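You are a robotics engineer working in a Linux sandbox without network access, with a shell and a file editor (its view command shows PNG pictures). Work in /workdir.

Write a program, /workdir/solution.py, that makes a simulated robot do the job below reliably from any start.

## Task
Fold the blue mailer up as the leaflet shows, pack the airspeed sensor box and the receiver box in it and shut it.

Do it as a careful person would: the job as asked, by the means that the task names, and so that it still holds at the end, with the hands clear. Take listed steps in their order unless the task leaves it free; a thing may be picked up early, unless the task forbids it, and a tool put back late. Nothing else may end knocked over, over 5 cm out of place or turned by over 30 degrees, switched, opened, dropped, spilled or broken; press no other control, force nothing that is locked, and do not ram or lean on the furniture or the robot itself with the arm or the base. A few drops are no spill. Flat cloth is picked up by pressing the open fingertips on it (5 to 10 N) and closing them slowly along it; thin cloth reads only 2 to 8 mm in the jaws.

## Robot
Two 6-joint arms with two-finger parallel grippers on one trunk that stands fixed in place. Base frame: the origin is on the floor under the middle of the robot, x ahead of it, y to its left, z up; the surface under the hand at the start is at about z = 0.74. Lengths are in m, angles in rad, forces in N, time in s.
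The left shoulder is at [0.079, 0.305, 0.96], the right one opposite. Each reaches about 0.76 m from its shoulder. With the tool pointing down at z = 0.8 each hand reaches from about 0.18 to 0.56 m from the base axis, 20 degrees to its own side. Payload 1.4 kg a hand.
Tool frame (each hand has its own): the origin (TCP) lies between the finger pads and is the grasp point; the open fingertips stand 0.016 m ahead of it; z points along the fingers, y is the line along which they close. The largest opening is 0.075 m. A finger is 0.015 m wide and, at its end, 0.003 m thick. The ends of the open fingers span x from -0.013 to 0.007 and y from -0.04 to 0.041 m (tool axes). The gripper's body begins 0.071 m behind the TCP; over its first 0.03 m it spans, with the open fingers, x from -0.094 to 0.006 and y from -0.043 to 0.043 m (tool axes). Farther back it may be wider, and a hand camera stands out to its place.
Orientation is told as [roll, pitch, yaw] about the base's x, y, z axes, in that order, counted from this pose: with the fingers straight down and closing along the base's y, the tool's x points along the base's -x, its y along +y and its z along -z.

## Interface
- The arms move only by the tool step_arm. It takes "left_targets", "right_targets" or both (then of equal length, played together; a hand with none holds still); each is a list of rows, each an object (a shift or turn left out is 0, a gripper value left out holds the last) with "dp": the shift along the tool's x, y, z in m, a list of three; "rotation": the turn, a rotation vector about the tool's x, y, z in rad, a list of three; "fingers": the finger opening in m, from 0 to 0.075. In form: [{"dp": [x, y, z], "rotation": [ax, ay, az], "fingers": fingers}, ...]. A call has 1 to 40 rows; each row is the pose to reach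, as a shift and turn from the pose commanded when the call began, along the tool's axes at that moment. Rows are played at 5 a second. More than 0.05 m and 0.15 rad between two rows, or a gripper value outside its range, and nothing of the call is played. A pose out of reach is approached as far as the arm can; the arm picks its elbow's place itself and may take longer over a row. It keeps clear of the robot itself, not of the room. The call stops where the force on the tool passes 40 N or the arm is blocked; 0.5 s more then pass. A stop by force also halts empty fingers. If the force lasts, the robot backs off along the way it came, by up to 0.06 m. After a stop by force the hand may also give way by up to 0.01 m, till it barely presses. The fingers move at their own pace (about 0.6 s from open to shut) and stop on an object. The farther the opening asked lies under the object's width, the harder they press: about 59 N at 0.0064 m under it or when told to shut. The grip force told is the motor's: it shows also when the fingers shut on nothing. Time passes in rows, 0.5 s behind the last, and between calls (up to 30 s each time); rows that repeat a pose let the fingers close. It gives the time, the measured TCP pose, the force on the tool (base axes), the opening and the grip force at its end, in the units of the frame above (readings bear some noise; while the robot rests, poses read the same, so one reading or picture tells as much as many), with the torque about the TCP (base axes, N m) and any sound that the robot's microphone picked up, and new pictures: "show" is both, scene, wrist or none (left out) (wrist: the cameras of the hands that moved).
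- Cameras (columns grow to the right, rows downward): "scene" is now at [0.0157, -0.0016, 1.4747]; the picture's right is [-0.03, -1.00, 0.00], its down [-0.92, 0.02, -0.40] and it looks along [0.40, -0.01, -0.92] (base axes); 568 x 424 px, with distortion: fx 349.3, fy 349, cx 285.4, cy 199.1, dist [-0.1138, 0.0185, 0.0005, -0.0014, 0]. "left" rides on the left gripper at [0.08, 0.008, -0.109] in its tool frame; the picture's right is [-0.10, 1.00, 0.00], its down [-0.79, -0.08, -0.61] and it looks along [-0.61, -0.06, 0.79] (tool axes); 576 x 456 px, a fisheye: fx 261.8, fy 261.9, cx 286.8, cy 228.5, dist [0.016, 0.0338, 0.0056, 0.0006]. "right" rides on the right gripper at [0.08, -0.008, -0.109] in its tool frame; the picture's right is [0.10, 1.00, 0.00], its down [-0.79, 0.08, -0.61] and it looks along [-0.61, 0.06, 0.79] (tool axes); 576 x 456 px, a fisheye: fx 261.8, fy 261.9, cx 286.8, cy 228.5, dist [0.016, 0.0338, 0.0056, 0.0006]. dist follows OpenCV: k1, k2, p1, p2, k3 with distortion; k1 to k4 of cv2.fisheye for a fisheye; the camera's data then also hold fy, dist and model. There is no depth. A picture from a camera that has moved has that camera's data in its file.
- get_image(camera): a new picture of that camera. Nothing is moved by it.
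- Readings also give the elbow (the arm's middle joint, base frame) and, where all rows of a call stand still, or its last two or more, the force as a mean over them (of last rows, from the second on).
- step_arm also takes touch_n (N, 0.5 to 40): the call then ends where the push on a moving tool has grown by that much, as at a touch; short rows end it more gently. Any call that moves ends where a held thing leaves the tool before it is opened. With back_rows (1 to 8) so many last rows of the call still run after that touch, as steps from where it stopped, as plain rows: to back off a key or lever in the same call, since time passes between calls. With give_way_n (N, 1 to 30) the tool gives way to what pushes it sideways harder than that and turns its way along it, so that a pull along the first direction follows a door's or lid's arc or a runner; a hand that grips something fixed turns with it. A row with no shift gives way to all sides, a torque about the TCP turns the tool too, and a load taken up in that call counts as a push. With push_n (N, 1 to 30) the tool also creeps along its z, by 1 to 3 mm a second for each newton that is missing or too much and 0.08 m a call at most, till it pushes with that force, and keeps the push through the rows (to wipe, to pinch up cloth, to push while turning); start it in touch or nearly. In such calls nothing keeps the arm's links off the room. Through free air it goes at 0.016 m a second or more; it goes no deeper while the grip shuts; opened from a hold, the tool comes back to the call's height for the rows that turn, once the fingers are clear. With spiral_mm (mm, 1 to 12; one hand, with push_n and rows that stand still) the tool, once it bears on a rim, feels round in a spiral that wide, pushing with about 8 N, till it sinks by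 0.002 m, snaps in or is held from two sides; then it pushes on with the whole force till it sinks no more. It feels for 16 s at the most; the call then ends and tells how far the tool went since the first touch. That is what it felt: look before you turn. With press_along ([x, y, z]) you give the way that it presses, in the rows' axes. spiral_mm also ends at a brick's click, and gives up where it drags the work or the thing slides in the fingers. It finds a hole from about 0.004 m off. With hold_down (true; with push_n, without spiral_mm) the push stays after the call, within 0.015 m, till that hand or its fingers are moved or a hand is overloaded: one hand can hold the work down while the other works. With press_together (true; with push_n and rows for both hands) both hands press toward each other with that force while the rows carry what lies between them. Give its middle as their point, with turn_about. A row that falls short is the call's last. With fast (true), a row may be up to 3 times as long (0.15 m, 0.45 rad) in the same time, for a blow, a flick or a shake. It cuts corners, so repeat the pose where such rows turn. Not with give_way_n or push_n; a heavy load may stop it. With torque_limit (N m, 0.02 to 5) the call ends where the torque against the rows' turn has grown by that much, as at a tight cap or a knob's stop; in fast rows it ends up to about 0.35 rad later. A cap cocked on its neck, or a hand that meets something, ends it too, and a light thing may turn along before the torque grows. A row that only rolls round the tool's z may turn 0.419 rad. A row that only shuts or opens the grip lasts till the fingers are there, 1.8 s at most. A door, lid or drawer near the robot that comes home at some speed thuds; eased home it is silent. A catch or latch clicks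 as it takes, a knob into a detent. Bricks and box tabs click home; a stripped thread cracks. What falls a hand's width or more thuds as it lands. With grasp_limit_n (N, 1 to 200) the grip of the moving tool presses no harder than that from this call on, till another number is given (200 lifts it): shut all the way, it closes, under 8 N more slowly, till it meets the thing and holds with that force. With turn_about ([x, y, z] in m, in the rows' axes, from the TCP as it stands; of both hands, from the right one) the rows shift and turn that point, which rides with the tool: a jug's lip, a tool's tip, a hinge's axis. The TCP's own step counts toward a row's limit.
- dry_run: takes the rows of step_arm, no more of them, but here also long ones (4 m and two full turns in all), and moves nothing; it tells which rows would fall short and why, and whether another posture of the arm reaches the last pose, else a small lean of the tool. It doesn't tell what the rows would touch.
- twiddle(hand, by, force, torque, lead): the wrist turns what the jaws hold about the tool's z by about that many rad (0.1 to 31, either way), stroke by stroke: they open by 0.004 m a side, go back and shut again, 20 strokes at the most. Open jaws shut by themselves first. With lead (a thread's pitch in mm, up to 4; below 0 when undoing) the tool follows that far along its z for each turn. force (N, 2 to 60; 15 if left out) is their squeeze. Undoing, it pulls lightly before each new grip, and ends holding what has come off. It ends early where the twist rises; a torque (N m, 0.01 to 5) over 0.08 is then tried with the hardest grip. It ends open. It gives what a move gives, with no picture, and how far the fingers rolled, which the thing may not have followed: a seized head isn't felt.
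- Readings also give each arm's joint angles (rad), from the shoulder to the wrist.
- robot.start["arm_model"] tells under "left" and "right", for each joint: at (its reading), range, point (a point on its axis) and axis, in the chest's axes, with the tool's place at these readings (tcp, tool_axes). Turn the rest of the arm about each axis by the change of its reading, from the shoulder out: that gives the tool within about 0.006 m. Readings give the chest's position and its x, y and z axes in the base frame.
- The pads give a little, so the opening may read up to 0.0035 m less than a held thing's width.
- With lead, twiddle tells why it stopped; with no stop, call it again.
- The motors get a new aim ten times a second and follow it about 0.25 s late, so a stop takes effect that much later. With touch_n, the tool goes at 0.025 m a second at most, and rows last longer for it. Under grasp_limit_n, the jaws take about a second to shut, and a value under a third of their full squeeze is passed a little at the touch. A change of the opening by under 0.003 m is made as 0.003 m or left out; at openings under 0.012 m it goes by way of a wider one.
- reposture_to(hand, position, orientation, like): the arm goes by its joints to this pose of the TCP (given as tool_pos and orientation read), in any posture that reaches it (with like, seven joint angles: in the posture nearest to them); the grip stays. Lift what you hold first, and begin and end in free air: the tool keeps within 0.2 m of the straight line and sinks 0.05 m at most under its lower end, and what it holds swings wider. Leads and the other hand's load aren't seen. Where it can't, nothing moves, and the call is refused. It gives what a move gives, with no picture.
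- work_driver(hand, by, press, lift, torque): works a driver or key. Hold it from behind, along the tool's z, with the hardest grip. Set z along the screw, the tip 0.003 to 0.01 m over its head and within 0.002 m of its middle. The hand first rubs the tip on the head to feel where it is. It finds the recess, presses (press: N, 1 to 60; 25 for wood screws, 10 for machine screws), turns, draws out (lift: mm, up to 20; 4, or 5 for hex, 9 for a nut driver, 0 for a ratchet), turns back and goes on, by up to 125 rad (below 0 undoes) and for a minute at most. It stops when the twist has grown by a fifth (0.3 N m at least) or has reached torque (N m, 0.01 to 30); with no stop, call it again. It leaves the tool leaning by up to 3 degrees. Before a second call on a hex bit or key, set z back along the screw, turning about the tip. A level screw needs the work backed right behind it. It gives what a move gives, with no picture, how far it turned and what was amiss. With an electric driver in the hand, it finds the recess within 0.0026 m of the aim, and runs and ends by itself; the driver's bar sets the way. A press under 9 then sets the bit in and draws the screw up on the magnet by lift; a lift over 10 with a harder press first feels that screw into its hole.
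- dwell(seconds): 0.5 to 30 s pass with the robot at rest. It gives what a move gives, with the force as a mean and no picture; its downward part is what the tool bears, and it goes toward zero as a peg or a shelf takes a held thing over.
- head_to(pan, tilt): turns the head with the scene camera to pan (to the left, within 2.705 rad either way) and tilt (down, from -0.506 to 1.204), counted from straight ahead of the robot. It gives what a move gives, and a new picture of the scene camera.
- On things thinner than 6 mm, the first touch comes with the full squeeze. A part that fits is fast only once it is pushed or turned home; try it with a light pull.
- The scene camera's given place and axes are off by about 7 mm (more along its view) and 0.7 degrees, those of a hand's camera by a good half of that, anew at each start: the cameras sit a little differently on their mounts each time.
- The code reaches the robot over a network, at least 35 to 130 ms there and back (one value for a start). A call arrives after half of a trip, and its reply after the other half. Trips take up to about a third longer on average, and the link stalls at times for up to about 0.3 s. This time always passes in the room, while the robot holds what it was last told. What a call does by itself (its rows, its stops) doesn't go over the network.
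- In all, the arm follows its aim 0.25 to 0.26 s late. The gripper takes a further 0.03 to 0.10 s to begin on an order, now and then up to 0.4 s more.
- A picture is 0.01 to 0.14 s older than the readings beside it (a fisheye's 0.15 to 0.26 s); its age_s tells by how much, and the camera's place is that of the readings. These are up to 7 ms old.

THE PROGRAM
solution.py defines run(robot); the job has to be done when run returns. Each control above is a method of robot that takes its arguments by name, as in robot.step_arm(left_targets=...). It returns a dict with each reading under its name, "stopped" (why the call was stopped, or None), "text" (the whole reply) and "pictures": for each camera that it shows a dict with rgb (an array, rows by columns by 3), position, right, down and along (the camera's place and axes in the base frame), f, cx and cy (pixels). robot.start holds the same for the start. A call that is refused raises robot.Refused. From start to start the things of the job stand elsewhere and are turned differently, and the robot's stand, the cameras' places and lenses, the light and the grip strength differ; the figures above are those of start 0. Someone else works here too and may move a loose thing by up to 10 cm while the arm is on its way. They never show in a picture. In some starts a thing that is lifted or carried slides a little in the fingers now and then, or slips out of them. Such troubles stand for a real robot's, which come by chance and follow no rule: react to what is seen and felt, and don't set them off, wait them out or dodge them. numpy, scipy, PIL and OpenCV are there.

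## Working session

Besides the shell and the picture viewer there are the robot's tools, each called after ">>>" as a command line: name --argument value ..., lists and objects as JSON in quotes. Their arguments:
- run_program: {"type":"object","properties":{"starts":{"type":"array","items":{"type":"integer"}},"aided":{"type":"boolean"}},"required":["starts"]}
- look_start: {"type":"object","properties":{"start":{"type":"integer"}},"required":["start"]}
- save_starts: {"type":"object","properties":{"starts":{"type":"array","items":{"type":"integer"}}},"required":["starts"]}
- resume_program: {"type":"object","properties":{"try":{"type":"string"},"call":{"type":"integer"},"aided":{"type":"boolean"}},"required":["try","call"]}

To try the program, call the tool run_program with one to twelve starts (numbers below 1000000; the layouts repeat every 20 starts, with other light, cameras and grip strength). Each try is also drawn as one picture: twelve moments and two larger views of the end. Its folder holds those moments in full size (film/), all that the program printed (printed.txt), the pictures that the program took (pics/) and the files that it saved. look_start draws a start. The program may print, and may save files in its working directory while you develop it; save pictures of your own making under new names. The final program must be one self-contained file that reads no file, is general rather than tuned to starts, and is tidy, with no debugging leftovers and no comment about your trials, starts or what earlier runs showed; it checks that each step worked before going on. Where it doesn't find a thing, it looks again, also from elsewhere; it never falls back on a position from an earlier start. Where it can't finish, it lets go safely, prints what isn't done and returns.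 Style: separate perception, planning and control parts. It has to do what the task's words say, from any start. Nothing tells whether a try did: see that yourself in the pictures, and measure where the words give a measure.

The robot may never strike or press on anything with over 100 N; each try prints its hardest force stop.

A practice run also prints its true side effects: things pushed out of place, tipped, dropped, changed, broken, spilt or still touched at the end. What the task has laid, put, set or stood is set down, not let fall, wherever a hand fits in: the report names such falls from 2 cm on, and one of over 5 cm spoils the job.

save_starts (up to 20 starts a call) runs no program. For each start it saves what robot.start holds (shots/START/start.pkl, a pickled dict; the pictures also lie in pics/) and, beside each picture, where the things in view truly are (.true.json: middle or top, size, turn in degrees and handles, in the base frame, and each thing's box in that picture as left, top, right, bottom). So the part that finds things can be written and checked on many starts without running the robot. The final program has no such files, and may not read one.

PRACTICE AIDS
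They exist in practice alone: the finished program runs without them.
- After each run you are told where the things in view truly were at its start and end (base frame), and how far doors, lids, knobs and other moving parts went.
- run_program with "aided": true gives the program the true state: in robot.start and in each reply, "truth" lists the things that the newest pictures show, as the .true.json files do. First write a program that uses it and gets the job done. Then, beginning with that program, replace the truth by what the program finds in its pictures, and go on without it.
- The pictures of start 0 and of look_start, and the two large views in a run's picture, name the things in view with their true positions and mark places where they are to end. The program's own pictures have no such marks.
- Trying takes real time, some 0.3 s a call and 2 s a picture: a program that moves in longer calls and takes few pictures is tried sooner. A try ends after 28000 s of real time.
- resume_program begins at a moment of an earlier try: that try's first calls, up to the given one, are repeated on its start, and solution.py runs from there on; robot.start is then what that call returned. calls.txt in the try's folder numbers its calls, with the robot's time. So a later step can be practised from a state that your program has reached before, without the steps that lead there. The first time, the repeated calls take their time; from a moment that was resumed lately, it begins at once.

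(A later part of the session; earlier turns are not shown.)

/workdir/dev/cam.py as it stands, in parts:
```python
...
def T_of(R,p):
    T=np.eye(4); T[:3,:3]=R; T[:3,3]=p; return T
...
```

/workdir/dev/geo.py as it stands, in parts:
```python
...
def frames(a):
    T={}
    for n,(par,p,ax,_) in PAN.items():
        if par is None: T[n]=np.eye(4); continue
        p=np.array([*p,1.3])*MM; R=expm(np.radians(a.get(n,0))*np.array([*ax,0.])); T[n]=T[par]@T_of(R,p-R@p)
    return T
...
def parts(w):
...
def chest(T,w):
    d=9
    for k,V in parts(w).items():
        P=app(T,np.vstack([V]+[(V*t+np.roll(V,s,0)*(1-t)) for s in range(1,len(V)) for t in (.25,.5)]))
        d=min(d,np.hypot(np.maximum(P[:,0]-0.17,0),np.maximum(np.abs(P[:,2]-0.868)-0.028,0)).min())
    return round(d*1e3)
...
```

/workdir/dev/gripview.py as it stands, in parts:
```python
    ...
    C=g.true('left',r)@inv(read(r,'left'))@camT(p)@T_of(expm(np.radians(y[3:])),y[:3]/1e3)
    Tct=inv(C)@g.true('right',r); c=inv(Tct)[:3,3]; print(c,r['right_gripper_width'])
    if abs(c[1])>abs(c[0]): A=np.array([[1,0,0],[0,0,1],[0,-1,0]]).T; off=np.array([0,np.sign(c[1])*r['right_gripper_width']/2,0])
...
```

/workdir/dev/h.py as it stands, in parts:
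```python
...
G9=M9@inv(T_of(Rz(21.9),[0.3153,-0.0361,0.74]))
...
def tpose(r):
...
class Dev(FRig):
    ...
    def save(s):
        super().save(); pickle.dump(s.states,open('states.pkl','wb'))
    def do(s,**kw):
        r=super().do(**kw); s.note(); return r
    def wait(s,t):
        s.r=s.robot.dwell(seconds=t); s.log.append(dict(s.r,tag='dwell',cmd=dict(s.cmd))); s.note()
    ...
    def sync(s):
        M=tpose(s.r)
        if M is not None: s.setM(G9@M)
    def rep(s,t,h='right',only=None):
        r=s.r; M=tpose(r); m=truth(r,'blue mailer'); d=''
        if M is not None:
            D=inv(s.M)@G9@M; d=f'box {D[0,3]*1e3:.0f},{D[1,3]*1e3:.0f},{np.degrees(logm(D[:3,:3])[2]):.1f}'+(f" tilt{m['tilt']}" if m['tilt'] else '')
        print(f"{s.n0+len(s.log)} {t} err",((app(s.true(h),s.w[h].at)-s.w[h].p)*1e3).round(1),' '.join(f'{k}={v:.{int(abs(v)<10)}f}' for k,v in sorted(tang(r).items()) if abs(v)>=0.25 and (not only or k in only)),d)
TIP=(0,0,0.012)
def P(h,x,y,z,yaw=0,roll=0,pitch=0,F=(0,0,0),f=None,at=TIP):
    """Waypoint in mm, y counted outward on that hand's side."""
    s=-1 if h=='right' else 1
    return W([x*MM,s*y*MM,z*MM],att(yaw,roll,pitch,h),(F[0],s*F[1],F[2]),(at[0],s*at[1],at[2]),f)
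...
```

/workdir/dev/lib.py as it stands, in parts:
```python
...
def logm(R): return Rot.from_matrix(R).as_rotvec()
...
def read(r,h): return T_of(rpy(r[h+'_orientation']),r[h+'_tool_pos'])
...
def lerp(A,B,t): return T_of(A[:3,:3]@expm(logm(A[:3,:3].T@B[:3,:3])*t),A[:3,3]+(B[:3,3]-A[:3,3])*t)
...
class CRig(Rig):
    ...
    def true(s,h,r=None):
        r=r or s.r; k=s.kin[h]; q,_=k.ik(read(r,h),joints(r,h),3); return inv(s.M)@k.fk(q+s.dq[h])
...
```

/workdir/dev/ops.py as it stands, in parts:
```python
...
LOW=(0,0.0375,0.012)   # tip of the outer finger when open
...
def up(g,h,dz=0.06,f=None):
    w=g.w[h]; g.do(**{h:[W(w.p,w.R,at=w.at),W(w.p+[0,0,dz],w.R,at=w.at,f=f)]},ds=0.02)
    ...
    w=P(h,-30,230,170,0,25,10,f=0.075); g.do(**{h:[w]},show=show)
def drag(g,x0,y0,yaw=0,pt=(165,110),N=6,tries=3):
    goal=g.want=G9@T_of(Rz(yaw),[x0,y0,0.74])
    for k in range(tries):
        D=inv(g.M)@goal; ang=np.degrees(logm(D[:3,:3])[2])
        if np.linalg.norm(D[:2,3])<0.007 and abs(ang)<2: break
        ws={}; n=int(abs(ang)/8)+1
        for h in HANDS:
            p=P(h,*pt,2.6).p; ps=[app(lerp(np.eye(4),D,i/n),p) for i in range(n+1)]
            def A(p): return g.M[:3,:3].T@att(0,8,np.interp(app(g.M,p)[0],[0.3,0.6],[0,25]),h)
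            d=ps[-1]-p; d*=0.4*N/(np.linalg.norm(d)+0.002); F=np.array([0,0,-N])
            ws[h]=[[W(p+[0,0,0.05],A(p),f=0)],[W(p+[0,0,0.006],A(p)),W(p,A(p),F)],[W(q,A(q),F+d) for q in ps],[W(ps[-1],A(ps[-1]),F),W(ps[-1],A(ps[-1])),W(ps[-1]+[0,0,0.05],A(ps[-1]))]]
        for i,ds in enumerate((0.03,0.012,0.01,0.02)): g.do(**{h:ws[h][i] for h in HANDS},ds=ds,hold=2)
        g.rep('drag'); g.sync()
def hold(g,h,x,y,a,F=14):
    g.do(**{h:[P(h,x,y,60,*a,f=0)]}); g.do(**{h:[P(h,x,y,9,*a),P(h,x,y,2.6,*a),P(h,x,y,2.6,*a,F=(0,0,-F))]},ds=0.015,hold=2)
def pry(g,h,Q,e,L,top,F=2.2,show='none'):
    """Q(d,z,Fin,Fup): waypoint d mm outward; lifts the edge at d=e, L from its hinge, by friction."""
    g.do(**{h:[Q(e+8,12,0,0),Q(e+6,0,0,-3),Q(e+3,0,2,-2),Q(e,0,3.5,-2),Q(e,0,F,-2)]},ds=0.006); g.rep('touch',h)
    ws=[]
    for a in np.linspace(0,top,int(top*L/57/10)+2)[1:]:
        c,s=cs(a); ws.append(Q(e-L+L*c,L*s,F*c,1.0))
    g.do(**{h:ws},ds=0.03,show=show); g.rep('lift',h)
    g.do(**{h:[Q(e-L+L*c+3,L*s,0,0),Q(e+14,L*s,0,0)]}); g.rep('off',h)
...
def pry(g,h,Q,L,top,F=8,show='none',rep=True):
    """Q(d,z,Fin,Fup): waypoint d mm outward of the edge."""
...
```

>>> resume_program --try "033_start9" --call 20 --aided true

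```text
start 9: the program ran to its end; ended at 83 s after 17 calls; force stops 0; side effects: spares is still touched; picture: runs/038_start9/film.png
truly, at the start (base frame, m): blue mailer middle [0.315, -0.036, 0.741], turned -68.0 degrees; airspeed sensor box middle [0.467, 0.218, 0.749], turned -48.0 degrees; blue mailer inside top [0.319, -0.035, 0.743], turned -68.0 degrees; receiver box middle [0.572, -0.236, 0.749], turned -75.0 degrees; carbon tube middle [0.367, 0.462, 0.759], turned 0.0 degrees; spruce stringer middle [0.367, 0.422, 0.758], turned 0.0 degrees; leading edge strip middle [0.367, 0.375, 0.765], turned 0.0 degrees; battery pack middle [0.357, -0.465, 0.75], turned -86.0 degrees; strip holder middle [0.367, 0.38, 0.75], turned -90.0 degrees; trailing edge strip middle [0.367, 0.312, 0.76], turned 0.0 degrees; clamp bar middle [0.337, -0.615, 0.746], turned -90.0 degrees; autopilot middle [0.462, -0.465, 0.748], turned -180.0 degrees; satellite antenna middle [0.552, -0.465, 0.773], turned -90.0 degrees; peg strip middle [0.337, -0.765, 0.749], turned -90.0 degrees; blue mailer right inner wall middle [0.387, -0.217, 0.741], turned to 0.0 degrees (shut 90.0, open 0.0); antenna holder middle [0.552, -0.465, 0.75], turned -90.0 degrees
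truly, at the end (base frame, m): blue mailer middle [0.312, -0.031, 0.741], turned -83.0 degrees; airspeed sensor box middle [0.467, 0.218, 0.749], turned -48.0 degrees; blue mailer inside top [0.315, -0.031, 0.743], turned -83.0 degrees; receiver box middle [0.572, -0.236, 0.749], turned -75.0 degrees; blue mailer left outer wall middle [0.296, 0.093, 0.742], turned to 0.0 degrees (shut 90.0, open 0.0); blue mailer right outer wall middle [0.327, -0.155, 0.742], turned to 0.0 degrees (shut 90.0, open 0.0); blue mailer right back ear middle [0.411, -0.135, 0.742], turned to 0.0 degrees (shut 90.0, open 0.0); blue mailer right wall top middle [0.331, -0.19, 0.742], turned to -0.0 degrees (shut 90.0, open 0.0); blue mailer left wall top middle [0.292, 0.128, 0.742], turned to -0.0 degrees (shut 90.0, open 0.0); blue mailer left front ear middle [0.212, 0.073, 0.742], turned to 0.0 degrees (shut 90.0, open 0.0); blue mailer left back ear middle [0.384, 0.094, 0.742], turned to 0.0 degrees (shut 90.0, open 0.0); blue mailer front wall middle [0.224, -0.042, 0.742], turned to 0.0 degrees (shut 90.0, open 0.0); blue mailer back wall middle [0.399, -0.02, 0.742], turned to 0.1 degrees (shut 90.0, open 0.0); blue mailer right inner wall middle [0.335, -0.224, 0.742], turned to -0.0 degrees (shut 90.0, open 0.0); blue mailer right front ear middle [0.239, -0.156, 0.742], turned to 0.0 degrees (shut 90.0, open 0.0); blue mailer left inner wall middle [0.288, 0.162, 0.742], turned to -0.0 degrees (shut 90.0, open 0.0)
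truly, parts that move: blue mailer right inner wall turns from 90 (shut) to 0 (open) degrees: 0 at the start, 0 to 0 on the way, -0 at the end; blue mailer right back ear turns from 90 (shut) to 0 (open) degrees: 0 at the start, 0 to 0 on the way, 0 at the end; blue mailer left outer wall turns from 90 (shut) to 0 (open) degrees: 0 at the start, 0 to 0 on the way, 0 at the end; blue mailer left wall top turns from 90 (shut) to 0 (open) degrees: -0 at the start, -0 to -0 on the way, -0 at the end; blue mailer left back ear turns from 90 (shut) to 0 (open) degrees: 0 at the start, 0 to 0 on the way, 0 at the end; blue mailer back wall turns from 90 (shut) to 0 (open) degrees: -0 at the start, -0 to 12.9 on the way, 0.1 at the end; blue mailer left front ear turns from 90 (shut) to 0 (open) degrees: 0 at the start, 0 to 0 on the way, 0 at the end; blue mailer front wall turns from 90 (shut) to 0 (open) degrees: 0 at the start, 0 to 0 on the way, 0 at the end
24 lift -7.2 0.7 err [-2.1 -2.6 -2.9] rW=34 box 1,-1,0.3
25 off err [-1.2 -1.9 -2.8] rW=12 box 1,-1,0.3
29 pre err [-1.  -1.8  1.1] rW=12 box 3,-3,0.4
30 in err [ 0.8 -7.8 -3. ] rW=13 box 3,-3,0.4
31 185 err [ 0.7 -5.4 -0.1] B=1.8 rW=30 box 3,-3,0.5
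32 182 err [-0.1 -5.2 -3.6] B=8.9 L=4.0 rW=33 box 3,-3,0.5
33 170 err [ 4.2 -8.9 -7.6] B=13 L=7.1 rW=76 box 5,-2,2.1
34 125 err [ 0.1 -2.1  0.9] rW=39 box 5,-3,2.1
35 48 err [-5.8 -0.   1. ] rW=39 box 5,-3,2.1
36 70 err [-5.8 -0.2 -0.7] rW=39 box 5,-3,2.1
37 105 err [-8.1 -2.1 -4.2]  box 5,-3,2.1
```

```bash
cd /workdir; cat > tmp/t.py <<'E'
import sys; sys.path.insert(0,'/workdir/dev')
from ops import *
h='right'; k=KIN[h]; print(k.lo,k.hi)
def wg(th,om,psi,xg=190,yg=124):
    return frames({'B':th,'rW':om})['rW']@P(h,xg,yg,1.3,psi,90,0,at=(0,0,0)).T
def ev(th,om,psi,x0,y0,yaw,q):
    T=wg(th,om,psi); Tb=T_of(Rz(yaw),[x0,y0,0.74])@T; q,e=k.ik(Tb,q,80); m=np.minimum(q-k.lo,k.hi-q)
    z=min((app(T,V)[:,2].min(),n) for n,V in parts(0).items())
    return q,f"{th}:{'FAIL' if e>1e-3 else ''}m{m.min():.2f}j{m.argmin()+1} z{z[0]*1e3:.0f}{z[1][:3]} c{chest(Tb,0)}"
for yaw in (0,-15):
  for psi in (-15,0,15):
    q=np.array([0,0.6,1.8,0.6,2.8,0]); o=[]
    for th,om,x0 in ((22,20,0.26),(45,15,0.26),(70,15,0.26),(90,15,0.26),(90,15,0.37),(115,5,0.37),(140,0,0.37)):
        q,s=ev(th,om,psi,x0,-0.02,yaw,q); o.append(s)
    print(yaw,psi,' | '.join(o))
print(wg(0,0,15)[:3,2])
E
python tmp/t.py
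```

```text
[-2.5831 -1.5359  0.0349 -1.5359  0.0349 -2.0595] [3.0194 2.0595 3.0543 1.5359 3.1067 2.0595]
0 -15 22:m0.39j5 z21cam c126 | 45:m-0.25j4 z7cam c124 | 70:m-1.02j4 z1cam c76 | 90:m-1.65j4 z-3cam c33 | 90:m-1.12j4 z-3cam c143 | 115:m-1.98j4 z-16cam c120 | 140:m-2.63j4 z-18cam c71
0 0 22:m0.32j5 z41cam c141 | 45:m0.22j5 z31cam c125 | 70:m0.22j5 z29cam c104 | 90:m-0.51j4 z23cam c40 | 90:m-0.06j4 z23cam c146 | 115:m-1.08j4 z6cam c114 | 140:m-3.17j4 z-1cam c54
0 15 22:m0.39j5 z54bod c167 | 45:m0.33j5 z60cam c138 | 70:m0.35j5 z63cam c104 | 90:m0.22j3 z57cam c68 | 90:m0.36j5 z57cam c171 | 115:m0.26j5 z36cam c109 | 140:m0.15j3 z21cam c36
-15 -15 22:m0.11j4 z21cam c78 | 45:m-0.58j4 z7cam c35 | 70:m-1.28j4 z1cam c0 | 90:m-1.85j4 z-3cam c0 | 90:m-1.11j4 z-3cam c48 | 115:m-1.60j4 z-16cam c54 | 140:m-1.89j4 z-18cam c18
-15 0 22:m0.39j5 z41cam c82 | 45:m0.34j5 z31cam c69 | 70:m-0.18j4 z29cam c20 | 90:m-1.25j4 z23cam c0 | 90:m-0.33j4 z23cam c54 | 115:m-0.80j4 z6cam c27 | 140:m-1.14j4 z-1cam c0
-15 15 22:m0.38j5 z54bod c101 | 45:m0.37j5 z60cam c72 | 70:m0.25j3 z63cam c39 | 90:m-0.10j3 z57cam c7 | 90:m0.32j3 z57cam c94 | 115:m0.07j3 z36cam c35 | 140:m-0.96j4 z21cam c0
[-0.2588  0.9659 -0.    ]
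```

```bash
cd /workdir; python - <<'E'
s=open('tmp/t.py').read(); s=s[:s.index('for yaw in')].replace('; print(k.lo,k.hi)','')+'''
for yaw,psi,xa,xb,y0 in ((0,20,.26,.38,-.08),(0,20,.26,.38,0.03),(0,20,.31,.40,-.03),(6,20,.26,.38,-.08),(6,20,.31,.40,.03),(-5,20,.26,.38,-.08),(0,25,.26,.38,-.08),(0,25,.31,.38,.03)):
    q=np.array([0,0.6,1.8,0.6,2.8,0]); o=[]
    for th,om,x0 in ((22,25,xa),(45,20,xa),(75,15,xa),(75,15,xb),(100,5,xb),(120,-3,xb),(140,-8,xb)):
        q,s=ev(th,om,psi,x0,y0,yaw,q); o.append(s)
    print(yaw,psi,xa,y0,' | '.join(o))
'''
open('tmp/t.py','w').write(s)
E
python tmp/t.py
```

```text
0 20 0.26 -0.08 22:m0.28j4 z59tip c172 | 45:m0.46j5 z81cam c135 | 75:m0.37j5 z75cam c98 | 75:m0.37j5 z75cam c218 | 100:m0.29j5 z62cam c182 | 120:m-0.16j6 z55cam c116 | 140:m-0.47j6 z49cam c52
0 20 0.26 0.03 22:m0.48j5 z59tip c172 | 45:m0.48j5 z81cam c135 | 75:m0.54j5 z75cam c98 | 75:m0.49j5 z75cam c218 | 100:m0.44j5 z62cam c182 | 120:m0.46j5 z55cam c116 | 140:m0.24j3 z49cam c52
0 20 0.31 -0.03 22:m0.24j4 z59tip c222 | 45:m0.45j5 z81cam c185 | 75:m0.41j5 z75cam c148 | 75:m0.41j5 z75cam c238 | 100:m0.33j5 z62cam c202 | 120:m0.32j5 z55cam c135 | 140:m0.16j6 z49cam c72
6 20 0.26 -0.08 22:m0.09j4 z59tip c198 | 45:m0.45j4 z81cam c161 | 75:m0.37j5 z75cam c125 | 75:m0.37j5 z75cam c245 | 100:m0.06j6 z62cam c202 | 120:m-0.46j6 z55cam c133 | 140:m-0.83j6 z49cam c73
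6 20 0.31 0.03 22:FAILm0.03j4 z59tip c248 | 45:m0.46j5 z81cam c211 | 75:m0.45j5 z75cam c175 | 75:m0.43j5 z75cam c265 | 100:m0.36j5 z62cam c222 | 120:m0.36j5 z55cam c152 | 140:m0.32j6 z49cam c93
-5 20 0.26 -0.08 22:m0.42j4 z59tip c151 | 45:m0.46j5 z81cam c113 | 75:m0.38j5 z75cam c76 | 75:m0.39j5 z75cam c195 | 100:m0.31j5 z62cam c164 | 120:m0.13j6 z55cam c102 | 140:m-0.12j6 z49cam c36
0 25 0.26 -0.08 22:m0.12j4 z59tip c184 | 45:m0.50j4 z90cam c143 | 75:m0.45j5 z87cam c99 | 75:m0.46j5 z87cam c219 | 100:m0.38j5 z75cam c182 | 120:m0.04j6 z66cam c115 | 140:m-0.21j6 z58cam c47
0 25 0.31 0.03 22:m0.18j4 z59tip c234 | 45:m0.52j5 z90cam c193 | 75:m0.57j5 z87cam c149 | 75:m0.55j5 z87cam c219 | 100:m0.53j5 z75cam c182 | 120:m0.49j3 z66cam c115 | 140:m0.21j3 z58cam c47
```

```bash
cd /workdir; cat >> dev/ops.py <<'E'
def on(h,a,n,x,y,z,yaw,roll,pitch=0,F=(0,0,0),f=None,at=TIP):
    """Waypoint given in the flat coordinates of panel n (side panels without l/r), with the folds at angles a."""
    c=h[0]; a={(k if k in PAN else c+k):v for k,v in a.items()}; T=frames(a)[n if n in PAN else c+n]; w=P(h,x,y,z,yaw,roll,pitch,F,f,at)
    return W(app(T,w.p),T[:3,:3]@w.R,T[:3,:3]@w.F,w.at,f)
E
cat > solution.py <<'E'
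import sys; sys.path.insert(0,'/workdir/dev')
from ops import *
def run(robot):
    g=Dev(robot,'038',25); h='right'
    try:
        up(g,'left'); hold(g,'left',0,50,(90,-12,33))
        w=0.024; lo=(0,w/2,0.012); psi=18; e=-4
        R=lambda om,y,z,tau,**k:on(h,{'W':om},'W',188,y+e,z,psi,90-tau,**k)
        def S(y,z,F=0): a=R(42,0,0,0,at=lo,f=w); a.p=P(h,188,y+e,z).p; a.F=np.array([0,0,F]); return a
        g.do(right=[S(150,50),S(148,8)],show='wrist'); g.rep('pre')
        g.do(right=[S(144,2,-1),S(124,2,-1)],ds=0.01); g.rep('in')
        g.do(right=[R(32,124,-1,6,at=lo),R(32,112,-1,2,at=lo)],ds=0.008,show='wrist'); g.rep('up')
        g.do(right=[R(32,112,7,0,f=0.014),R(32,112,1.3,0,f=0)],ds=0.004,hold=4,show='wrist'); g.rep('grip'); print(g.r['right_gripper_width'],g.r['right_finger_force'])
        G=lambda th,om:on(h,{'B':th,'W':om},'W',188,112+e,1.3,psi,90,f=0)
        for a,b in (((10,28),(22,25)),((34,22),(45,20)),((60,17),(75,15))):
            g.do(right=[G(*a),G(*b)],show='scene'); g.rep(str(b))
    finally: g.save()
E
python dev/mock.py
```

```text
Traceback (most recent call last):
  File "/workdir/dev/mock.py", line 31, in <module>
    with contextlib.redirect_stdout(io.StringIO()): runpy.run_path('/workdir/solution.py')['run'](m)
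                                                    ~~~~~~~~~~~~~~~~~~~~~~~~~~~~~~~~~~~~~~~~~~~~~^^^
  File "/workdir/solution.py", line 10, in run
    g.do(right=[S(150,50),S(148,8)],show='wrist'); g.rep('pre')
    ~~~~^^^^^^^^^^^^^^^^^^^^^^^^^^^^^^^^^^^^^^^^^
  File "/workdir/dev/h.py", line 33, in do
    r=super().do(**kw); s.note(); return r
  File "/workdir/dev/lib.py", line 149, in do
    if e>1e-3 or k.margin(qc)<0.01: raise RuntimeError(f'unreachable {h} {q} {w.p}')
                                    ^^^^^^^^^^^^^^^^^^^^^^^^^^^^^^^^^^^^^^^^^^^^^^^^
RuntimeError: unreachable right [0.225  1.3378 0.4168 1.4651 1.1961 0.0575] [ 0.1867 -0.1339  0.057 ]
```

```bash
cd /workdir; python - <<'E'
s=open('dev/ops.py').read()
a=s.index('def drag'); b=s.index('def hold')
s=s[:a]+'''def drag(g,x0,y0,yaw=0,pt=(95,75),N=6,tries=3,gain=1.08):
    goal=g.want=G9@T_of(Rz(yaw),[x0,y0,0.74])
    for k in range(tries):
        D=inv(g.M)@goal; ang=np.degrees(logm(D[:3,:3])[2])
        if np.linalg.norm(D[:2,3])<0.008 and abs(ang)<2.5: break
        ws={}; n=max(int(abs(ang)/10)+1,int(np.linalg.norm(D[:2,3])/0.025)+1)
        for h in HANDS:
            p=P(h,*pt,2.6).p; ps=[app(lerp(np.eye(4),D,gain*i/n),p) for i in range(n+1)]
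            def A(p): return g.M[:3,:3].T@att(0,12,np.interp(app(g.M,p)[0],[0.3,0.6],[0,25]),h)
            d=ps[-1]-p; d*=0.5*N/(np.linalg.norm(d)+0.001); F=np.array([0,0,-N])
            ws[h]=[[W(p+[0,0,0.05],A(p),f=0)],[W(p+[0,0,0.006],A(p)),W(p,A(p),F),W(p,A(p),F)],[W(q,A(q),F+d) for q in ps+ps[-1:]]+[W(ps[-1],A(ps[-1]),F*0.5),W(ps[-1]+[0,0,0.01],A(ps[-1])),W(ps[-1]+[0,0,0.05],A(ps[-1]))]]
        for i,ds in enumerate((0.03,0.015,0.03)): g.do(**{h:ws[h][i] for h in HANDS},ds=ds,hold=[0,1,0][i])
        g.sync(); print('drag',(inv(G9)@g.M)[:2,3].round(3),np.degrees(logm((inv(G9)@g.M)[:3,:3])[2]).round(1))
'''+s[b:]
open('dev/ops.py','w').write(s)
E
cat > solution.py <<'E'
import sys; sys.path.insert(0,'/workdir/dev')
from ops import *
def run(robot):
    g=Dev(robot); h='right'
    try:
        g.do(left=[P('left',60,200,170,0,12,10,f=0)],right=[P(h,120,200,170,0,12,10,f=0)])
        drag(g,0.26,0.0,-2)
        g.do(right=[P(h,150,150,80,0,5,0,f=0.075)])
        hold(g,'left',170,50,(0,15,15),F=18)
        Q=lambda d,z,a,b:P(h,186,136+d,z,0,5,0,F=(0,-a,b),at=LOW,f=0.075)
        pry(g,h,Q,54,38)
        up(g,'left'); hold(g,'left',0,50,(90,-12,33)); g.rep('held'); g.sync()
        w=0.024; lo=(0,w/2,0.012); psi=18; e=-3
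        R=lambda om,y,z,tau,**k:on(h,{'W':om},'W',188,y+e,z,psi,90-tau,**k)
        def S(y,z,F=0): a=R(42,0,0,0,at=lo,f=w); a.p=P(h,188,y+e,z).p; a.F=np.array([0,0,F]); return a
        g.do(right=[S(150,50),S(148,8)],show='wrist'); g.rep('pre')
        g.do(right=[S(144,2,-1),S(124,2,-1)],ds=0.01); g.rep('in')
        g.do(right=[R(32,124,-1,6,at=lo),R(32,112,-1,2,at=lo)],ds=0.008,show='wrist'); g.rep('up')
        g.do(right=[R(32,112,7,0,f=0.014),R(32,112,1.3,0,f=0)],ds=0.004,hold=4,show='wrist'); g.rep('grip'); print(g.r['right_gripper_width'],g.r['right_finger_force'])
        G=lambda th,om:on(h,{'B':th,'W':om},'W',188,112+e,1.3,psi,90,f=0)
        for a,b in (((10,28),(22,25)),((34,22),(45,20)),((60,17),(75,15))):
            g.do(right=[G(*a),G(*b)],show='scene'); g.rep(str(b))
    finally: g.save()
E
python dev/mock.py
```

```text
mock ok 22 calls 46 sWARN call 15 chest (0, 'left') hands (99,)
```

```bash
cd /workdir; sed -i "s/hold(g,'left',170,50,(0,15,15),F=18)/hold(g,'left',170,50,(90,-12,25),F=18)/" solution.py; python dev/mock.py
```

```text
mock ok 22 calls 47 sWARN call 15 chest (0, 'left') hands (99,)
```

>>> run_program --starts '[9]' --aided true

```text
start 9: the program crashed; ended at 47 s after 21 calls; force stops 0; side effects: spares is still touched; picture: runs/039_start9/film.png
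truly, at the start (base frame, m): blue mailer middle [0.315, -0.036, 0.741], turned -68.0 degrees; airspeed sensor box middle [0.467, 0.218, 0.749], turned -48.0 degrees; blue mailer inside top [0.319, -0.035, 0.743], turned -68.0 degrees; receiver box middle [0.572, -0.236, 0.749], turned -75.0 degrees; carbon tube middle [0.367, 0.462, 0.759], turned 0.0 degrees; spruce stringer middle [0.367, 0.422, 0.758], turned 0.0 degrees; leading edge strip middle [0.367, 0.375, 0.765], turned 0.0 degrees; battery pack middle [0.357, -0.465, 0.75], turned -86.0 degrees; strip holder middle [0.367, 0.38, 0.75], turned -90.0 degrees; trailing edge strip middle [0.367, 0.312, 0.76], turned 0.0 degrees; clamp bar middle [0.337, -0.615, 0.746], turned -90.0 degrees; autopilot middle [0.462, -0.465, 0.748], turned -180.0 degrees; satellite antenna middle [0.552, -0.465, 0.773], turned -90.0 degrees; peg strip middle [0.337, -0.765, 0.749], turned -90.0 degrees; blue mailer right inner wall middle [0.387, -0.217, 0.741], turned to 0.0 degrees (shut 90.0, open 0.0); antenna holder middle [0.552, -0.465, 0.75], turned -90.0 degrees
truly, at the end (base frame, m): blue mailer middle [0.272, -0.018, 0.741], turned -83.0 degrees; airspeed sensor box middle [0.467, 0.218, 0.749], turned -48.0 degrees; blue mailer inside top [0.276, -0.017, 0.743], turned -83.0 degrees; receiver box middle [0.572, -0.236, 0.749], turned -75.0 degrees; blue mailer left outer wall middle [0.255, 0.106, 0.742], turned to 0.0 degrees (shut 90.0, open 0.0); blue mailer right lid wing middle [0.459, -0.099, 0.746], turned to 10.8 degrees (shut 90.0, open 0.0); blue mailer left wall top middle [0.251, 0.141, 0.742], turned to -0.0 degrees (shut 90.0, open 0.0); blue mailer left back ear middle [0.343, 0.107, 0.742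], turned to 0.1 degrees (shut 90.0, open 0.0); blue mailer left front ear middle [0.171, 0.085, 0.742], turned to 0.0 degrees (shut 90.0, open 0.0); blue mailer back wall middle [0.359, -0.006, 0.742], turned to 0.0 degrees (shut 90.0, open 0.0); blue mailer front wall middle [0.185, -0.029, 0.742], turned to 0.0 degrees (shut 90.0, open 0.0); blue mailer right back ear middle [0.373, -0.12, 0.742], turned to 0.0 degrees (shut 90.0, open 0.0); blue mailer left inner wall middle [0.246, 0.175, 0.742], turned to -0.0 degrees (shut 90.0, open 0.0); blue mailer lid middle [0.445, 0.005, 0.742], turned to -0.0 degrees (shut 90.0, open 0.0); blue mailer tuck flap middle [0.527, 0.016, 0.742], turned to 0.0 degrees (shut 90.0, open 0.0); blue mailer left lid wing middle [0.431, 0.109, 0.742], turned to 0.1 degrees (shut 90.0, open 0.0)
truly, parts that move: blue mailer right inner wall turns from 90 (shut) to 0 (open) degrees: 0 at the start, 0 to 0 on the way, 0 at the end; blue mailer left inner wall turns from 90 (shut) to 0 (open) degrees: 0 at the start, 0 to 0 on the way, -0 at the end; blue mailer left wall top turns from 90 (shut) to 0 (open) degrees: 0 at the start, 0 to 0 on the way, -0 at the end; blue mailer left back ear turns from 90 (shut) to 0 (open) degrees: 0 at the start, 0 to 0.1 on the way, 0.1 at the end; blue mailer left outer wall turns from 90 (shut) to 0 (open) degrees: -0 at the start, -0 to -0 on the way, 0 at the end; blue mailer right back ear turns from 90 (shut) to 0 (open) degrees: 0 at the start, 0 to 0 on the way, 0 at the end; blue mailer right lid wing turns from 90 (shut) to 0 (open) degrees: 0 at the start, 0 to 32.1 on the way, 10.8 at the end; blue mailer right wall top turns from 90 (shut) to 0 (open) degrees: 0 at the start, 0 to 0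 on the way, -0 at the end
drag [ 0.28  -0.024] 12.1
drag [ 0.274 -0.019] 9.2
drag [ 0.271 -0.017] 7.5
17 lift -7.2 0.7 err [-1.3 -3.9 -3.9] rW=32 box -0,-0,-0.0
18 off err [-0.  -0.3 -3.5] rW=11 box -0,-0,-0.0
21 held err [-0.  -1.2 -3.4] rW=11 box 1,-1,-0.0
Traceback (most recent call last):
  File "solution.py", line 16, in run
    g.do(right=[S(150,50),S(148,8)],show='wrist'); g.rep('pre')
    ~~~~^^^^^^^^^^^^^^^^^^^^^^^^^^^^^^^^^^^^^^^^^
  File "/workdir/dev/h.py", line 33, in do
    r=super().do(**kw); s.note(); return r
  File "/workdir/dev/lib.py", line 149, in do
    if e>1e-3 or k.margin(qc)<0.01: raise RuntimeError(f'unreachable {h} {q} {w.p}')
                                    ^^^^^^^^^^^^^^^^^^^^^^^^^^^^^^^^^^^^^^^^^^^^^^^^
RuntimeError: unreachable right [ 0.2167  1.3852  0.3997  1.546   1.0172 -0.0692] [ 0.1869 -0.1389  0.0542]
```

```bash
cd /workdir; cat > solution.py <<'E'
import sys; sys.path.insert(0,'/workdir/dev')
from ops import *
def run(robot):
    g=Dev(robot); h='right'
    try:
        g.do(left=[P('left',60,200,170,0,12,10,f=0)],right=[P(h,120,200,170,0,12,10,f=0)])
        for N,ff,pt,roll,pitch,mv in ((6,0.5,(95,75),12,5,(-25,0,-15)),(6,0.5,(95,75),12,5,(0,0,-10)),(10,0.5,(95,75),12,5,(0,0,10)),(4,0.5,(95,75),12,5,(0,0,-10)),(6,0.5,(30,125),12,5,(0,0,10)),(6,0.5,(30,70),15,0,(0,0,-10)),(6,0.5,(95,75),12,30,(0,0,10)),(6,0.5,(95,75),12,5,(-20,0,0)),(6,0.5,(95,75),12,5,(0,20,0))):
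            D=T_of(Rz(mv[2]),[mv[0]*MM,mv[1]*MM,0]); ws={}; p0={}; n=2
            for h in HANDS:
                p=p0[h]=P(h,*pt,2.6).p; ps=[app(lerp(np.eye(4),D,i/n),p) for i in range(n+1)]
                A=g.M[:3,:3].T@att(0,roll,pitch,h)
                d=ps[-1]-p; d*=ff*N/(np.linalg.norm(d)+0.001); F=np.array([0,0,-N])
                ws[h]=[[W(p+[0,0,0.03],A,f=0)],[W(p+[0,0,0.006],A),W(p,A,F),W(p,A,F)],[W(q,A,F+d) for q in ps],[W(ps[-1],A,F*0.5),W(ps[-1]+[0,0,0.01],A),W(ps[-1]+[0,0,0.03],A)]]
            o=''
            for i,ds in enumerate((0.03,0.015,0.03,0.03)):
                g.do(**{h:ws[h][i] for h in HANDS},ds=ds,hold=[0,1,1,0][i])
                if i==1: a={h:app(g.true(h),TIP) for h in HANDS}; M1=inv(g.M)@G9@tpose(g.r)
                if i==2:
                    M2=inv(g.M)@G9@tpose(g.r)
                    for h in HANDS: o+=f" | want {((g.w[h].p-p0[h])[:2]*1e3).round(0)} tip {((app(g.true(h),TIP)-a[h])[:2]*1e3).round(0)} card {((app(M2@inv(M1),a[h])-a[h])[:2]*1e3).round(0)}"
            print(N,pt,pitch,mv,o); g.sync()
    finally: g.save()
E
python dev/mock.py
```

```text
mock ok 37 calls 56 sWARN call 18 chest (1, 'left') hands (99,)
WARN call 19 chest (0, 'left') hands (99,)
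WARN call 20 chest (0, 'left') hands (99,)
WARN call 21 chest (0, 'left') hands (99,)
```

>>> run_program --starts '[9]' --aided true

```text
start 9: the program crashed; ended at 32 s after 20 calls; force stops 0; side effects: spares right side is still touched; spares left side is still touched; picture: runs/040_start9/film.png
truly, at the start (base frame, m): blue mailer middle [0.315, -0.036, 0.741], turned -68.0 degrees; airspeed sensor box middle [0.467, 0.218, 0.749], turned -48.0 degrees; blue mailer inside top [0.319, -0.035, 0.743], turned -68.0 degrees; receiver box middle [0.572, -0.236, 0.749], turned -75.0 degrees; carbon tube middle [0.367, 0.462, 0.759], turned 0.0 degrees; spruce stringer middle [0.367, 0.422, 0.758], turned 0.0 degrees; leading edge strip middle [0.367, 0.375, 0.765], turned 0.0 degrees; battery pack middle [0.357, -0.465, 0.75], turned -86.0 degrees; strip holder middle [0.367, 0.38, 0.75], turned -90.0 degrees; trailing edge strip middle [0.367, 0.312, 0.76], turned 0.0 degrees; clamp bar middle [0.337, -0.615, 0.746], turned -90.0 degrees; autopilot middle [0.462, -0.465, 0.748], turned -180.0 degrees; satellite antenna middle [0.552, -0.465, 0.773], turned -90.0 degrees; peg strip middle [0.337, -0.765, 0.749], turned -90.0 degrees; blue mailer right inner wall middle [0.387, -0.217, 0.741], turned to 0.0 degrees (shut 90.0, open 0.0); antenna holder middle [0.552, -0.465, 0.75], turned -90.0 degrees
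truly, at the end (base frame, m): blue mailer middle [0.305, -0.053, 0.741], turned -75.0 degrees; airspeed sensor box middle [0.467, 0.218, 0.749], turned -48.0 degrees; blue mailer inside top [0.309, -0.052, 0.743], turned -75.0 degrees; receiver box middle [0.572, -0.236, 0.749], turned -75.0 degrees; blue mailer left outer wall middle [0.273, 0.068, 0.741], turned to -0.0 degrees (shut 90.0, open 0.0); blue mailer right outer wall middle [0.338, -0.174, 0.741], turned to 0.0 degrees (shut 90.0, open 0.0); blue mailer left wall top middle [0.264, 0.102, 0.741], turned to 0.1 degrees (shut 90.0, open 0.0); blue mailer right wall top middle [0.347, -0.207, 0.742], turned to 0.1 degrees (shut 90.0, open 0.0); blue mailer right back ear middle [0.419, -0.141, 0.742], turned to 0.2 degrees (shut 90.0, open 0.0); blue mailer left back ear middle [0.359, 0.081, 0.742], turned to 0.1 degrees (shut 90.0, open 0.0); blue mailer left inner wall middle [0.255, 0.135, 0.742], turned to -0.0 degrees (shut 90.0, open 0.0); blue mailer right inner wall middle [0.356, -0.24, 0.742], turned to 0.0 degrees (shut 90.0, open 0.0); blue mailer left front ear middle [0.192, 0.036, 0.742], turned to 0.0 degrees (shut 90.0, open 0.0); blue mailer right front ear middle [0.252, -0.186, 0.742], turned to 0.0 degrees (shut 90.0, open 0.0); blue mailer back wall middle [0.391, -0.03, 0.741], turned to 0.0 degrees (shut 90.0, open 0.0); blue mailer right lid wing middle [0.502, -0.109, 0.742], turned to 0.0 degrees (shut 90.0, open 0.0)
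truly, parts that move: blue mailer right inner wall turns from 90 (shut) to 0 (open) degrees: 0 at the start, 0 to 0 on the way, 0 at the end; blue mailer left inner wall turns from 90 (shut) to 0 (open) degrees: 0 at the start, 0 to 0 on the way, -0 at the end; blue mailer left wall top turns from 90 (shut) to 0 (open) degrees: 0 at the start, 0 to 0.1 on the way, 0.1 at the end; blue mailer left back ear turns from 90 (shut) to 0 (open) degrees: 0 at the start, 0 to 0.1 on the way, 0.1 at the end; blue mailer left outer wall turns from 90 (shut) to 0 (open) degrees: -0 at the start, -0 to 0.1 on the way, -0 at the end; blue mailer right back ear turns from 90 (shut) to 0 (open) degrees: 0 at the start, 0 to 0.2 on the way, 0.2 at the end; blue mailer right lid wing turns from 90 (shut) to 0 (open) degrees: 0 at the start, 0 to 0 on the way, 0 at the end; blue mailer right wall top turns from 90 (shut) to 0 (open) degrees: 0 at the start, 0 to 0.1 on the way, 0.1 at the end
6 (95, 75) 5 (-25, 0, -15)  | want [ -9. -27.] tip [ -9. -23.] card [ -8. -17.] | want [-48. -22.] tip [-36. -22.] card [-24. -16.]
6 (95, 75) 5 (0, 0, -10)  | want [ 12. -18.] tip [  7. -11.] card [ 5. -9.] | want [-14. -15.] tip [ -8. -12.] card [-5. -8.]
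10 (95, 75) 5 (0, 0, 10)  | want [-14.  15.] tip [-11.  11.] card [-7.  9.] | want [12. 18.] tip [ 6. 13.] card [4. 9.]
4 (95, 75) 5 (0, 0, -10)  | want [ 12. -18.] tip [  8. -15.] card [  5. -11.] | want [-14. -15.] tip [ -9. -15.] card [ -5. -11.]
!! 20  None ["left hand out of reach, approached as far as the arm can: row 3 (row 3: the arm would meet the robot's body; short by 0.005 m and 0.0 rad)"]
Traceback (most recent call last):
  File "solution.py", line 16, in run
    g.do(**{h:ws[h][i] for h in HANDS},ds=ds,hold=[0,1,1,0][i])
    ~~~~^^^^^^^^^^^^^^^^^^^^^^^^^^^^^^^^^^^^^^^^^^^^^^^^^^^^^^^
  File "/workdir/dev/h.py", line 33, in do
    r=super().do(**kw); s.note(); return r
  File "/workdir/dev/lib.py", line 152, in do
    return s.play(out,fs,**kw)
           ~~~~~~^^^^^^^^^^^^^
  File "/workdir/dev/lib.py", line 72, in play
    raise RuntimeError('stopped')
RuntimeError: stopped
```

```bash
cd /workdir; sed -i "s/tries=3,gain=1.08/tries=5,gain=1.3/; s/d\*=0.5\*N/d*=0.8*N/; s/np.linalg.norm(D\[:2,3\])<0.008 and abs(ang)<2.5/np.linalg.norm(D[:2,3])<0.012 and abs(ang)<3/" dev/ops.py
cp runs/039_start9/solution.py solution.py; sed -i "s/drag(g,0.26,0.0,-2)/drag(g,0.27,0.0,-6)/; s/(0,50,(90,-12,33))/(5,50,(90,-8,33))/;s/hold(g,'left',0,50,(90,-12,33))/hold(g,'left',0,50,(90,-8,33))/" solution.py; python dev/mock.py
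```

```text
mock ok 22 calls 48 s
```

>>> run_program --starts '[9]' --aided true

```text
start 9: the program ran to its end; ended at 61 s after 28 calls; force stops 0; side effects: spares is still touched; spares right dust is still touched; picture: runs/041_start9/film.png
truly, at the start (base frame, m): blue mailer middle [0.315, -0.036, 0.741], turned -68.0 degrees; airspeed sensor box middle [0.467, 0.218, 0.749], turned -48.0 degrees; blue mailer inside top [0.319, -0.035, 0.743], turned -68.0 degrees; receiver box middle [0.572, -0.236, 0.749], turned -75.0 degrees; carbon tube middle [0.367, 0.462, 0.759], turned 0.0 degrees; spruce stringer middle [0.367, 0.422, 0.758], turned 0.0 degrees; leading edge strip middle [0.367, 0.375, 0.765], turned 0.0 degrees; battery pack middle [0.357, -0.465, 0.75], turned -86.0 degrees; strip holder middle [0.367, 0.38, 0.75], turned -90.0 degrees; trailing edge strip middle [0.367, 0.312, 0.76], turned 0.0 degrees; clamp bar middle [0.337, -0.615, 0.746], turned -90.0 degrees; autopilot middle [0.462, -0.465, 0.748], turned -180.0 degrees; satellite antenna middle [0.552, -0.465, 0.773], turned -90.0 degrees; peg strip middle [0.337, -0.765, 0.749], turned -90.0 degrees; blue mailer right inner wall middle [0.387, -0.217, 0.741], turned to 0.0 degrees (shut 90.0, open 0.0); antenna holder middle [0.552, -0.465, 0.75], turned -90.0 degrees
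truly, at the end (base frame, m): blue mailer middle [0.272, -0.005, 0.742], turned -95.0 degrees; airspeed sensor box middle [0.467, 0.218, 0.749], turned -48.0 degrees; blue mailer inside top [0.276, -0.006, 0.743], turned -95.0 degrees; receiver box middle [0.577, -0.218, 0.749], turned -75.0 degrees; blue mailer right lid wing middle [0.35, -0.117, 0.856], turned to 15.9 degrees (shut 90.0, open 0.0); blue mailer left outer wall middle [0.282, 0.119, 0.742], turned to 0.2 degrees (shut 90.0, open 0.0); blue mailer left back ear middle [0.349, 0.103, 0.77], turned to 0.1 degrees (shut 90.0, open 0.0); blue mailer back wall middle [0.339, -0.011, 0.771], turned to 68.7 degrees (shut 90.0, open 0.0); blue mailer left wall top middle [0.285, 0.154, 0.742], turned to -0.0 degrees (shut 90.0, open 0.0); blue mailer left front ear middle [0.195, 0.116, 0.742], turned to 0.2 degrees (shut 90.0, open 0.0); blue mailer right back ear middle [0.329, -0.126, 0.77], turned to 0.1 degrees (shut 90.0, open 0.0); blue mailer front wall middle [0.184, 0.002, 0.742], turned to 0.0 degrees (shut 90.0, open 0.0); blue mailer lid middle [0.365, -0.013, 0.854], turned to 6.0 degrees (shut 90.0, open 0.0); blue mailer left inner wall middle [0.288, 0.188, 0.742], turned to -0.0 degrees (shut 90.0, open 0.0); blue mailer tuck flap middle [0.387, -0.015, 0.933], turned to 0.0 degrees (shut 90.0, open 0.0); blue mailer left lid wing middle [0.374, 0.092, 0.853], turned to 0.1 degrees (shut 90.0, open 0.0)
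truly, parts that move: blue mailer right inner wall turns from 90 (shut) to 0 (open) degrees: 0 at the start, 0 to 0 on the way, -0 at the end; blue mailer left inner wall turns from 90 (shut) to 0 (open) degrees: 0 at the start, 0 to 0 on the way, -0 at the end; blue mailer left wall top turns from 90 (shut) to 0 (open) degrees: 0 at the start, 0 to 0 on the way, -0 at the end; blue mailer left back ear turns from 90 (shut) to 0 (open) degrees: 0 at the start, 0 to 0.1 on the way, 0.1 at the end; blue mailer left outer wall turns from 90 (shut) to 0 (open) degrees: -0 at the start, -0 to 0.2 on the way, 0.2 at the end; blue mailer right back ear turns from 90 (shut) to 0 (open) degrees: 0 at the start, 0 to 0.1 on the way, 0.1 at the end; blue mailer right lid wing turns from 90 (shut) to 0 (open) degrees: 0 at the start, 0 to 33.2 on the way, 15.9 at the end; blue mailer right wall top turns from 90 (shut) to 0 (open) degrees: 0 at the start, 0 to 0 on the way, -0 at the end
drag [ 0.272 -0.025] 6.7
drag [ 0.272 -0.012] 0.1
drag [ 0.272 -0.004] -4.0
17 lift -5.7 0.4 err [-0.8 -3.1 -3.2] rW=33 box 0,0,0.0
18 off err [-0.  -3.  -2.2] rW=11 box 0,0,0.0
21 held err [-0.3 -2.7 -2. ] rW=11 box 0,-0,-0.4
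22 pre err [-0.4 -0.8  1.3] rW=11 box -0,-0,0.0
23 in err [ 5.2 -6.2  4. ] rW=13 box -0,-0,0.0
24 up err [ 1.2 -6.2 -2.5] B=1.6 L=0.5 rW=22 box 0,0,0.1
25 grip err [ 0.7 -0.1  1.2] B=1.0 L=0.4 rW=32 box 0,-0,0.2
0.0022 57.6
26 (22, 25) err [ 0.6 -1.2 -7.2] B=15 L=8.0 rW=25 box 0,-0,-0.1
27 (45, 20) err [ 1.  -0.5 -6.8] B=39 L=6.4 rW=21 box -0,-1,-0.1
28 (75, 15) err [ 1.8 -1.4 -3.5] B=69 L=6.0 rW=16 box -0,-1,-0.1
```

```bash
cd /workdir; sed -i "s/gain=1.3/gain=1.55/" dev/ops.py; cat >> dev/ops.py <<'E'
def crease(th,L):
    t=np.radians(th); return 0.085*L/113*min(t,0.19+0.445*(t-0.19))
def wingw(h,th,om,psi=18,e=-3,push=1.0,lid=0):
    w=on(h,{'B':th,'L':lid,'W':om},'W',188,112+e,1.3,psi,90,f=0); p=on(h,{'B':th},'B',119.3,100,1.3,0,0,F=(0,0,push*crease(th,180)/0.063))
    return W(p.p,w.R,p.F,app(inv(w.T),p.p),0)
def shift(g,h,x0,y0,yaw=0):
    g.want=G9@T_of(Rz(yaw),[x0,y0,0.74]); D=inv(g.M)@g.want; w=g.w[h]
    g.do(**{h:[W(app(D,w.p),D[:3,:3]@w.R,at=w.at)]},ds=0.015,da=0.05,hold=2); g.sync()
E
cat > solution.py <<'E'
import sys; sys.path.insert(0,'/workdir/dev')
from ops import *
def run(robot):
    g=Dev(robot,'041',28); h='right'
    try:
        g.do(right=[wingw(h,75,15,push=0)]); up(g,'left',0.07); g.rep('free')
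        g.do(left=[P('left',0,190,70,90,0,15)])
        shift(g,h,0.385,0.0); g.rep('moved'); print(inv(G9)@g.M[:,3])
        hold(g,'left',0,185,(90,0,15))
        g.do(right=[wingw(h,80,13)]); g.rep('80')
        g.do(right=[wingw(h,100,5),wingw(h,120,-3)]); g.rep('120')
        g.do(right=[wingw(h,130,-6),wingw(h,141,-8,push=1.2)],show='both'); g.rep('140')
        for i in range(2): g.wait(10); g.rep('hold')
        g.do(right=[wingw(h,120,-14,push=0.5),wingw(h,100,-14,push=0.2),wingw(h,85,0,push=0)]); g.rep('85')
        g.do(right=[W(g.w[h].p,g.w[h].R,at=g.w[h].at,f=0.04)],hold=3,show='both'); g.rep('open')
        w=g.w[h]; g.do(right=[W(w.p-0.045*w.R[:,2],w.R,at=w.at)],show='both'); g.rep('out')
        g.wait(10); g.rep('rest')
    finally: g.save()
E
python dev/mock.py
```

```text
mock ok 15 calls 114 s
```

>>> resume_program --try "041_start9" --call 28 --aided true

```text
start 9: the program ran to its end; ended at 117 s after 15 calls; force stops 0; side effects: spares left inner is still touched; picture: runs/042_start9/film.png
truly, at the start (base frame, m): blue mailer middle [0.315, -0.036, 0.741], turned -68.0 degrees; airspeed sensor box middle [0.467, 0.218, 0.749], turned -48.0 degrees; blue mailer inside top [0.319, -0.035, 0.743], turned -68.0 degrees; receiver box middle [0.572, -0.236, 0.749], turned -75.0 degrees; carbon tube middle [0.367, 0.462, 0.759], turned 0.0 degrees; spruce stringer middle [0.367, 0.422, 0.758], turned 0.0 degrees; leading edge strip middle [0.367, 0.375, 0.765], turned 0.0 degrees; battery pack middle [0.357, -0.465, 0.75], turned -86.0 degrees; strip holder middle [0.367, 0.38, 0.75], turned -90.0 degrees; trailing edge strip middle [0.367, 0.312, 0.76], turned 0.0 degrees; clamp bar middle [0.337, -0.615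, 0.746], turned -90.0 degrees; autopilot middle [0.462, -0.465, 0.748], turned -180.0 degrees; satellite antenna middle [0.552, -0.465, 0.773], turned -90.0 degrees; peg strip middle [0.337, -0.765, 0.749], turned -90.0 degrees; blue mailer right inner wall middle [0.387, -0.217, 0.741], turned to 0.0 degrees (shut 90.0, open 0.0); antenna holder middle [0.552, -0.465, 0.75], turned -90.0 degrees
truly, at the end (base frame, m): blue mailer middle [0.361, 0.005, 0.742], turned -94.0 degrees; airspeed sensor box middle [0.467, 0.218, 0.749], turned -48.0 degrees; blue mailer inside top [0.365, 0.005, 0.743], turned -94.0 degrees; receiver box middle [0.577, -0.218, 0.749], turned -75.0 degrees; blue mailer left inner wall middle [0.375, 0.199, 0.741], turned to 0.2 degrees (shut 90.0, open 0.0); blue mailer left wall top middle [0.372, 0.165, 0.741], turned to -0.1 degrees (shut 90.0, open 0.0); blue mailer left outer wall middle [0.37, 0.13, 0.742], turned to -0.1 degrees (shut 90.0, open 0.0); blue mailer right lid wing middle [0.458, -0.108, 0.846], turned to 0.4 degrees (shut 90.0, open 0.0); blue mailer left back ear middle [0.443, 0.114, 0.766], turned to 0.1 degrees (shut 90.0, open 0.0); blue mailer left front ear middle [0.283, 0.126, 0.743], turned to 1.0 degrees (shut 90.0, open 0.0); trailing edge strip middle [0.367, 0.312, 0.76], turned 0.0 degrees; blue mailer right back ear middle [0.426, -0.115, 0.766], turned to 0.1 degrees (shut 90.0, open 0.0); blue mailer left lid wing middle [0.483, 0.1, 0.844], turned to -23.8 degrees (shut 90.0, open 0.0); blue mailer tuck flap middle [0.484, -0.004, 0.927], turned to 0.0 degrees (shut 90.0, open 0.0); blue mailer lid middle [0.466, -0.003, 0.846], turned to 23.9 degrees (shut 90.0, open 0.0); blue mailer right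 wall top middle [0.349, -0.154, 0.742], turned to -0.0 degrees (shut 90.0, open 0.0)
truly, parts that move: blue mailer right inner wall turns from 90 (shut) to 0 (open) degrees: 0 at the start, 0 to 0 on the way, -0 at the end; blue mailer left inner wall turns from 90 (shut) to 0 (open) degrees: 0 at the start, 0 to 3 on the way, 0.2 at the end; blue mailer left wall top turns from 90 (shut) to 0 (open) degrees: 0 at the start, -0.2 to 2 on the way, -0.1 at the end; blue mailer left back ear turns from 90 (shut) to 0 (open) degrees: 0 at the start, 0 to 0.1 on the way, 0.1 at the end; blue mailer left outer wall turns from 90 (shut) to 0 (open) degrees: -0 at the start, -6.1 to 1.2 on the way, -0.1 at the end; blue mailer right back ear turns from 90 (shut) to 0 (open) degrees: 0 at the start, 0 to 0.1 on the way, 0.1 at the end; blue mailer right lid wing turns from 90 (shut) to 0 (open) degrees: 0 at the start, -8.3 to 33.2 on the way, 0.4 at the end; blue mailer right wall top turns from 90 (shut) to 0 (open) degrees: 0 at the start, 0 to 0 on the way, -0 at the end
30 free err [ 1.  -1.  -2.8] B=66 F=1.0 L=8.0 rW=16 box -3,0,-0.6 tilt1
32 moved err [-8.6  1.4 -0.1] B=61 L=9.2 rW=14 box 0,0,-0.0 tilt3
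[0.3689 0.005  0.74   1.    ]
35 80 err [-6.5 -1.7 -3.3] L=7.2 lO=0.3 rW=12 box -9,-0,-2.4
36 120 err [ 7.2 -2.8  5.3] L=26 lI=1.7 lO=-3.8 lP=1.0 lW=-27 rO=1.0 rW=-3.5 box -9,-0,-2.4 tilt1
37 140 err [18.8 -3.5 19.8] L=49 lI=2.9 lO=-6.1 lP=1.7 rO=1.6 rW=-8.3 box -8,-0,-2.1 tilt2
38 hold err [18.6 -3.3 19.8] L=49 lI=2.6 lO=-5.7 lP=1.7 rO=1.5 rW=-8.3 box -8,-0,-2.1 tilt2
39 hold err [18.5 -3.1 19.8] L=49 lI=2.3 lO=-5.3 lP=1.7 rO=1.4 rW=-8.3 box -8,-0,-2.1 tilt1
40 85 err [ 6.9 -1.8 -3.1] L=22 lFE=1.0 lO=1.2 lW=-24 rO=0.8 rW=-2.2 box -8,-0,-2.1 tilt1
41 open err [ 2.6 -2.1 -3.4] L=22 lFE=1.0 lW=-24 rO=0.3 rW=-1.1 box -8,-0,-2.1
42 out err [-3.5 -2.9 -2.2] L=24 lFE=1.0 lW=-24 rW=0.4 box -8,-0,-2.1
43 rest err [-3.5 -2.6 -2.4] L=24 lFE=1.0 lW=-24 rW=0.4 box -8,-0,-2.1
```

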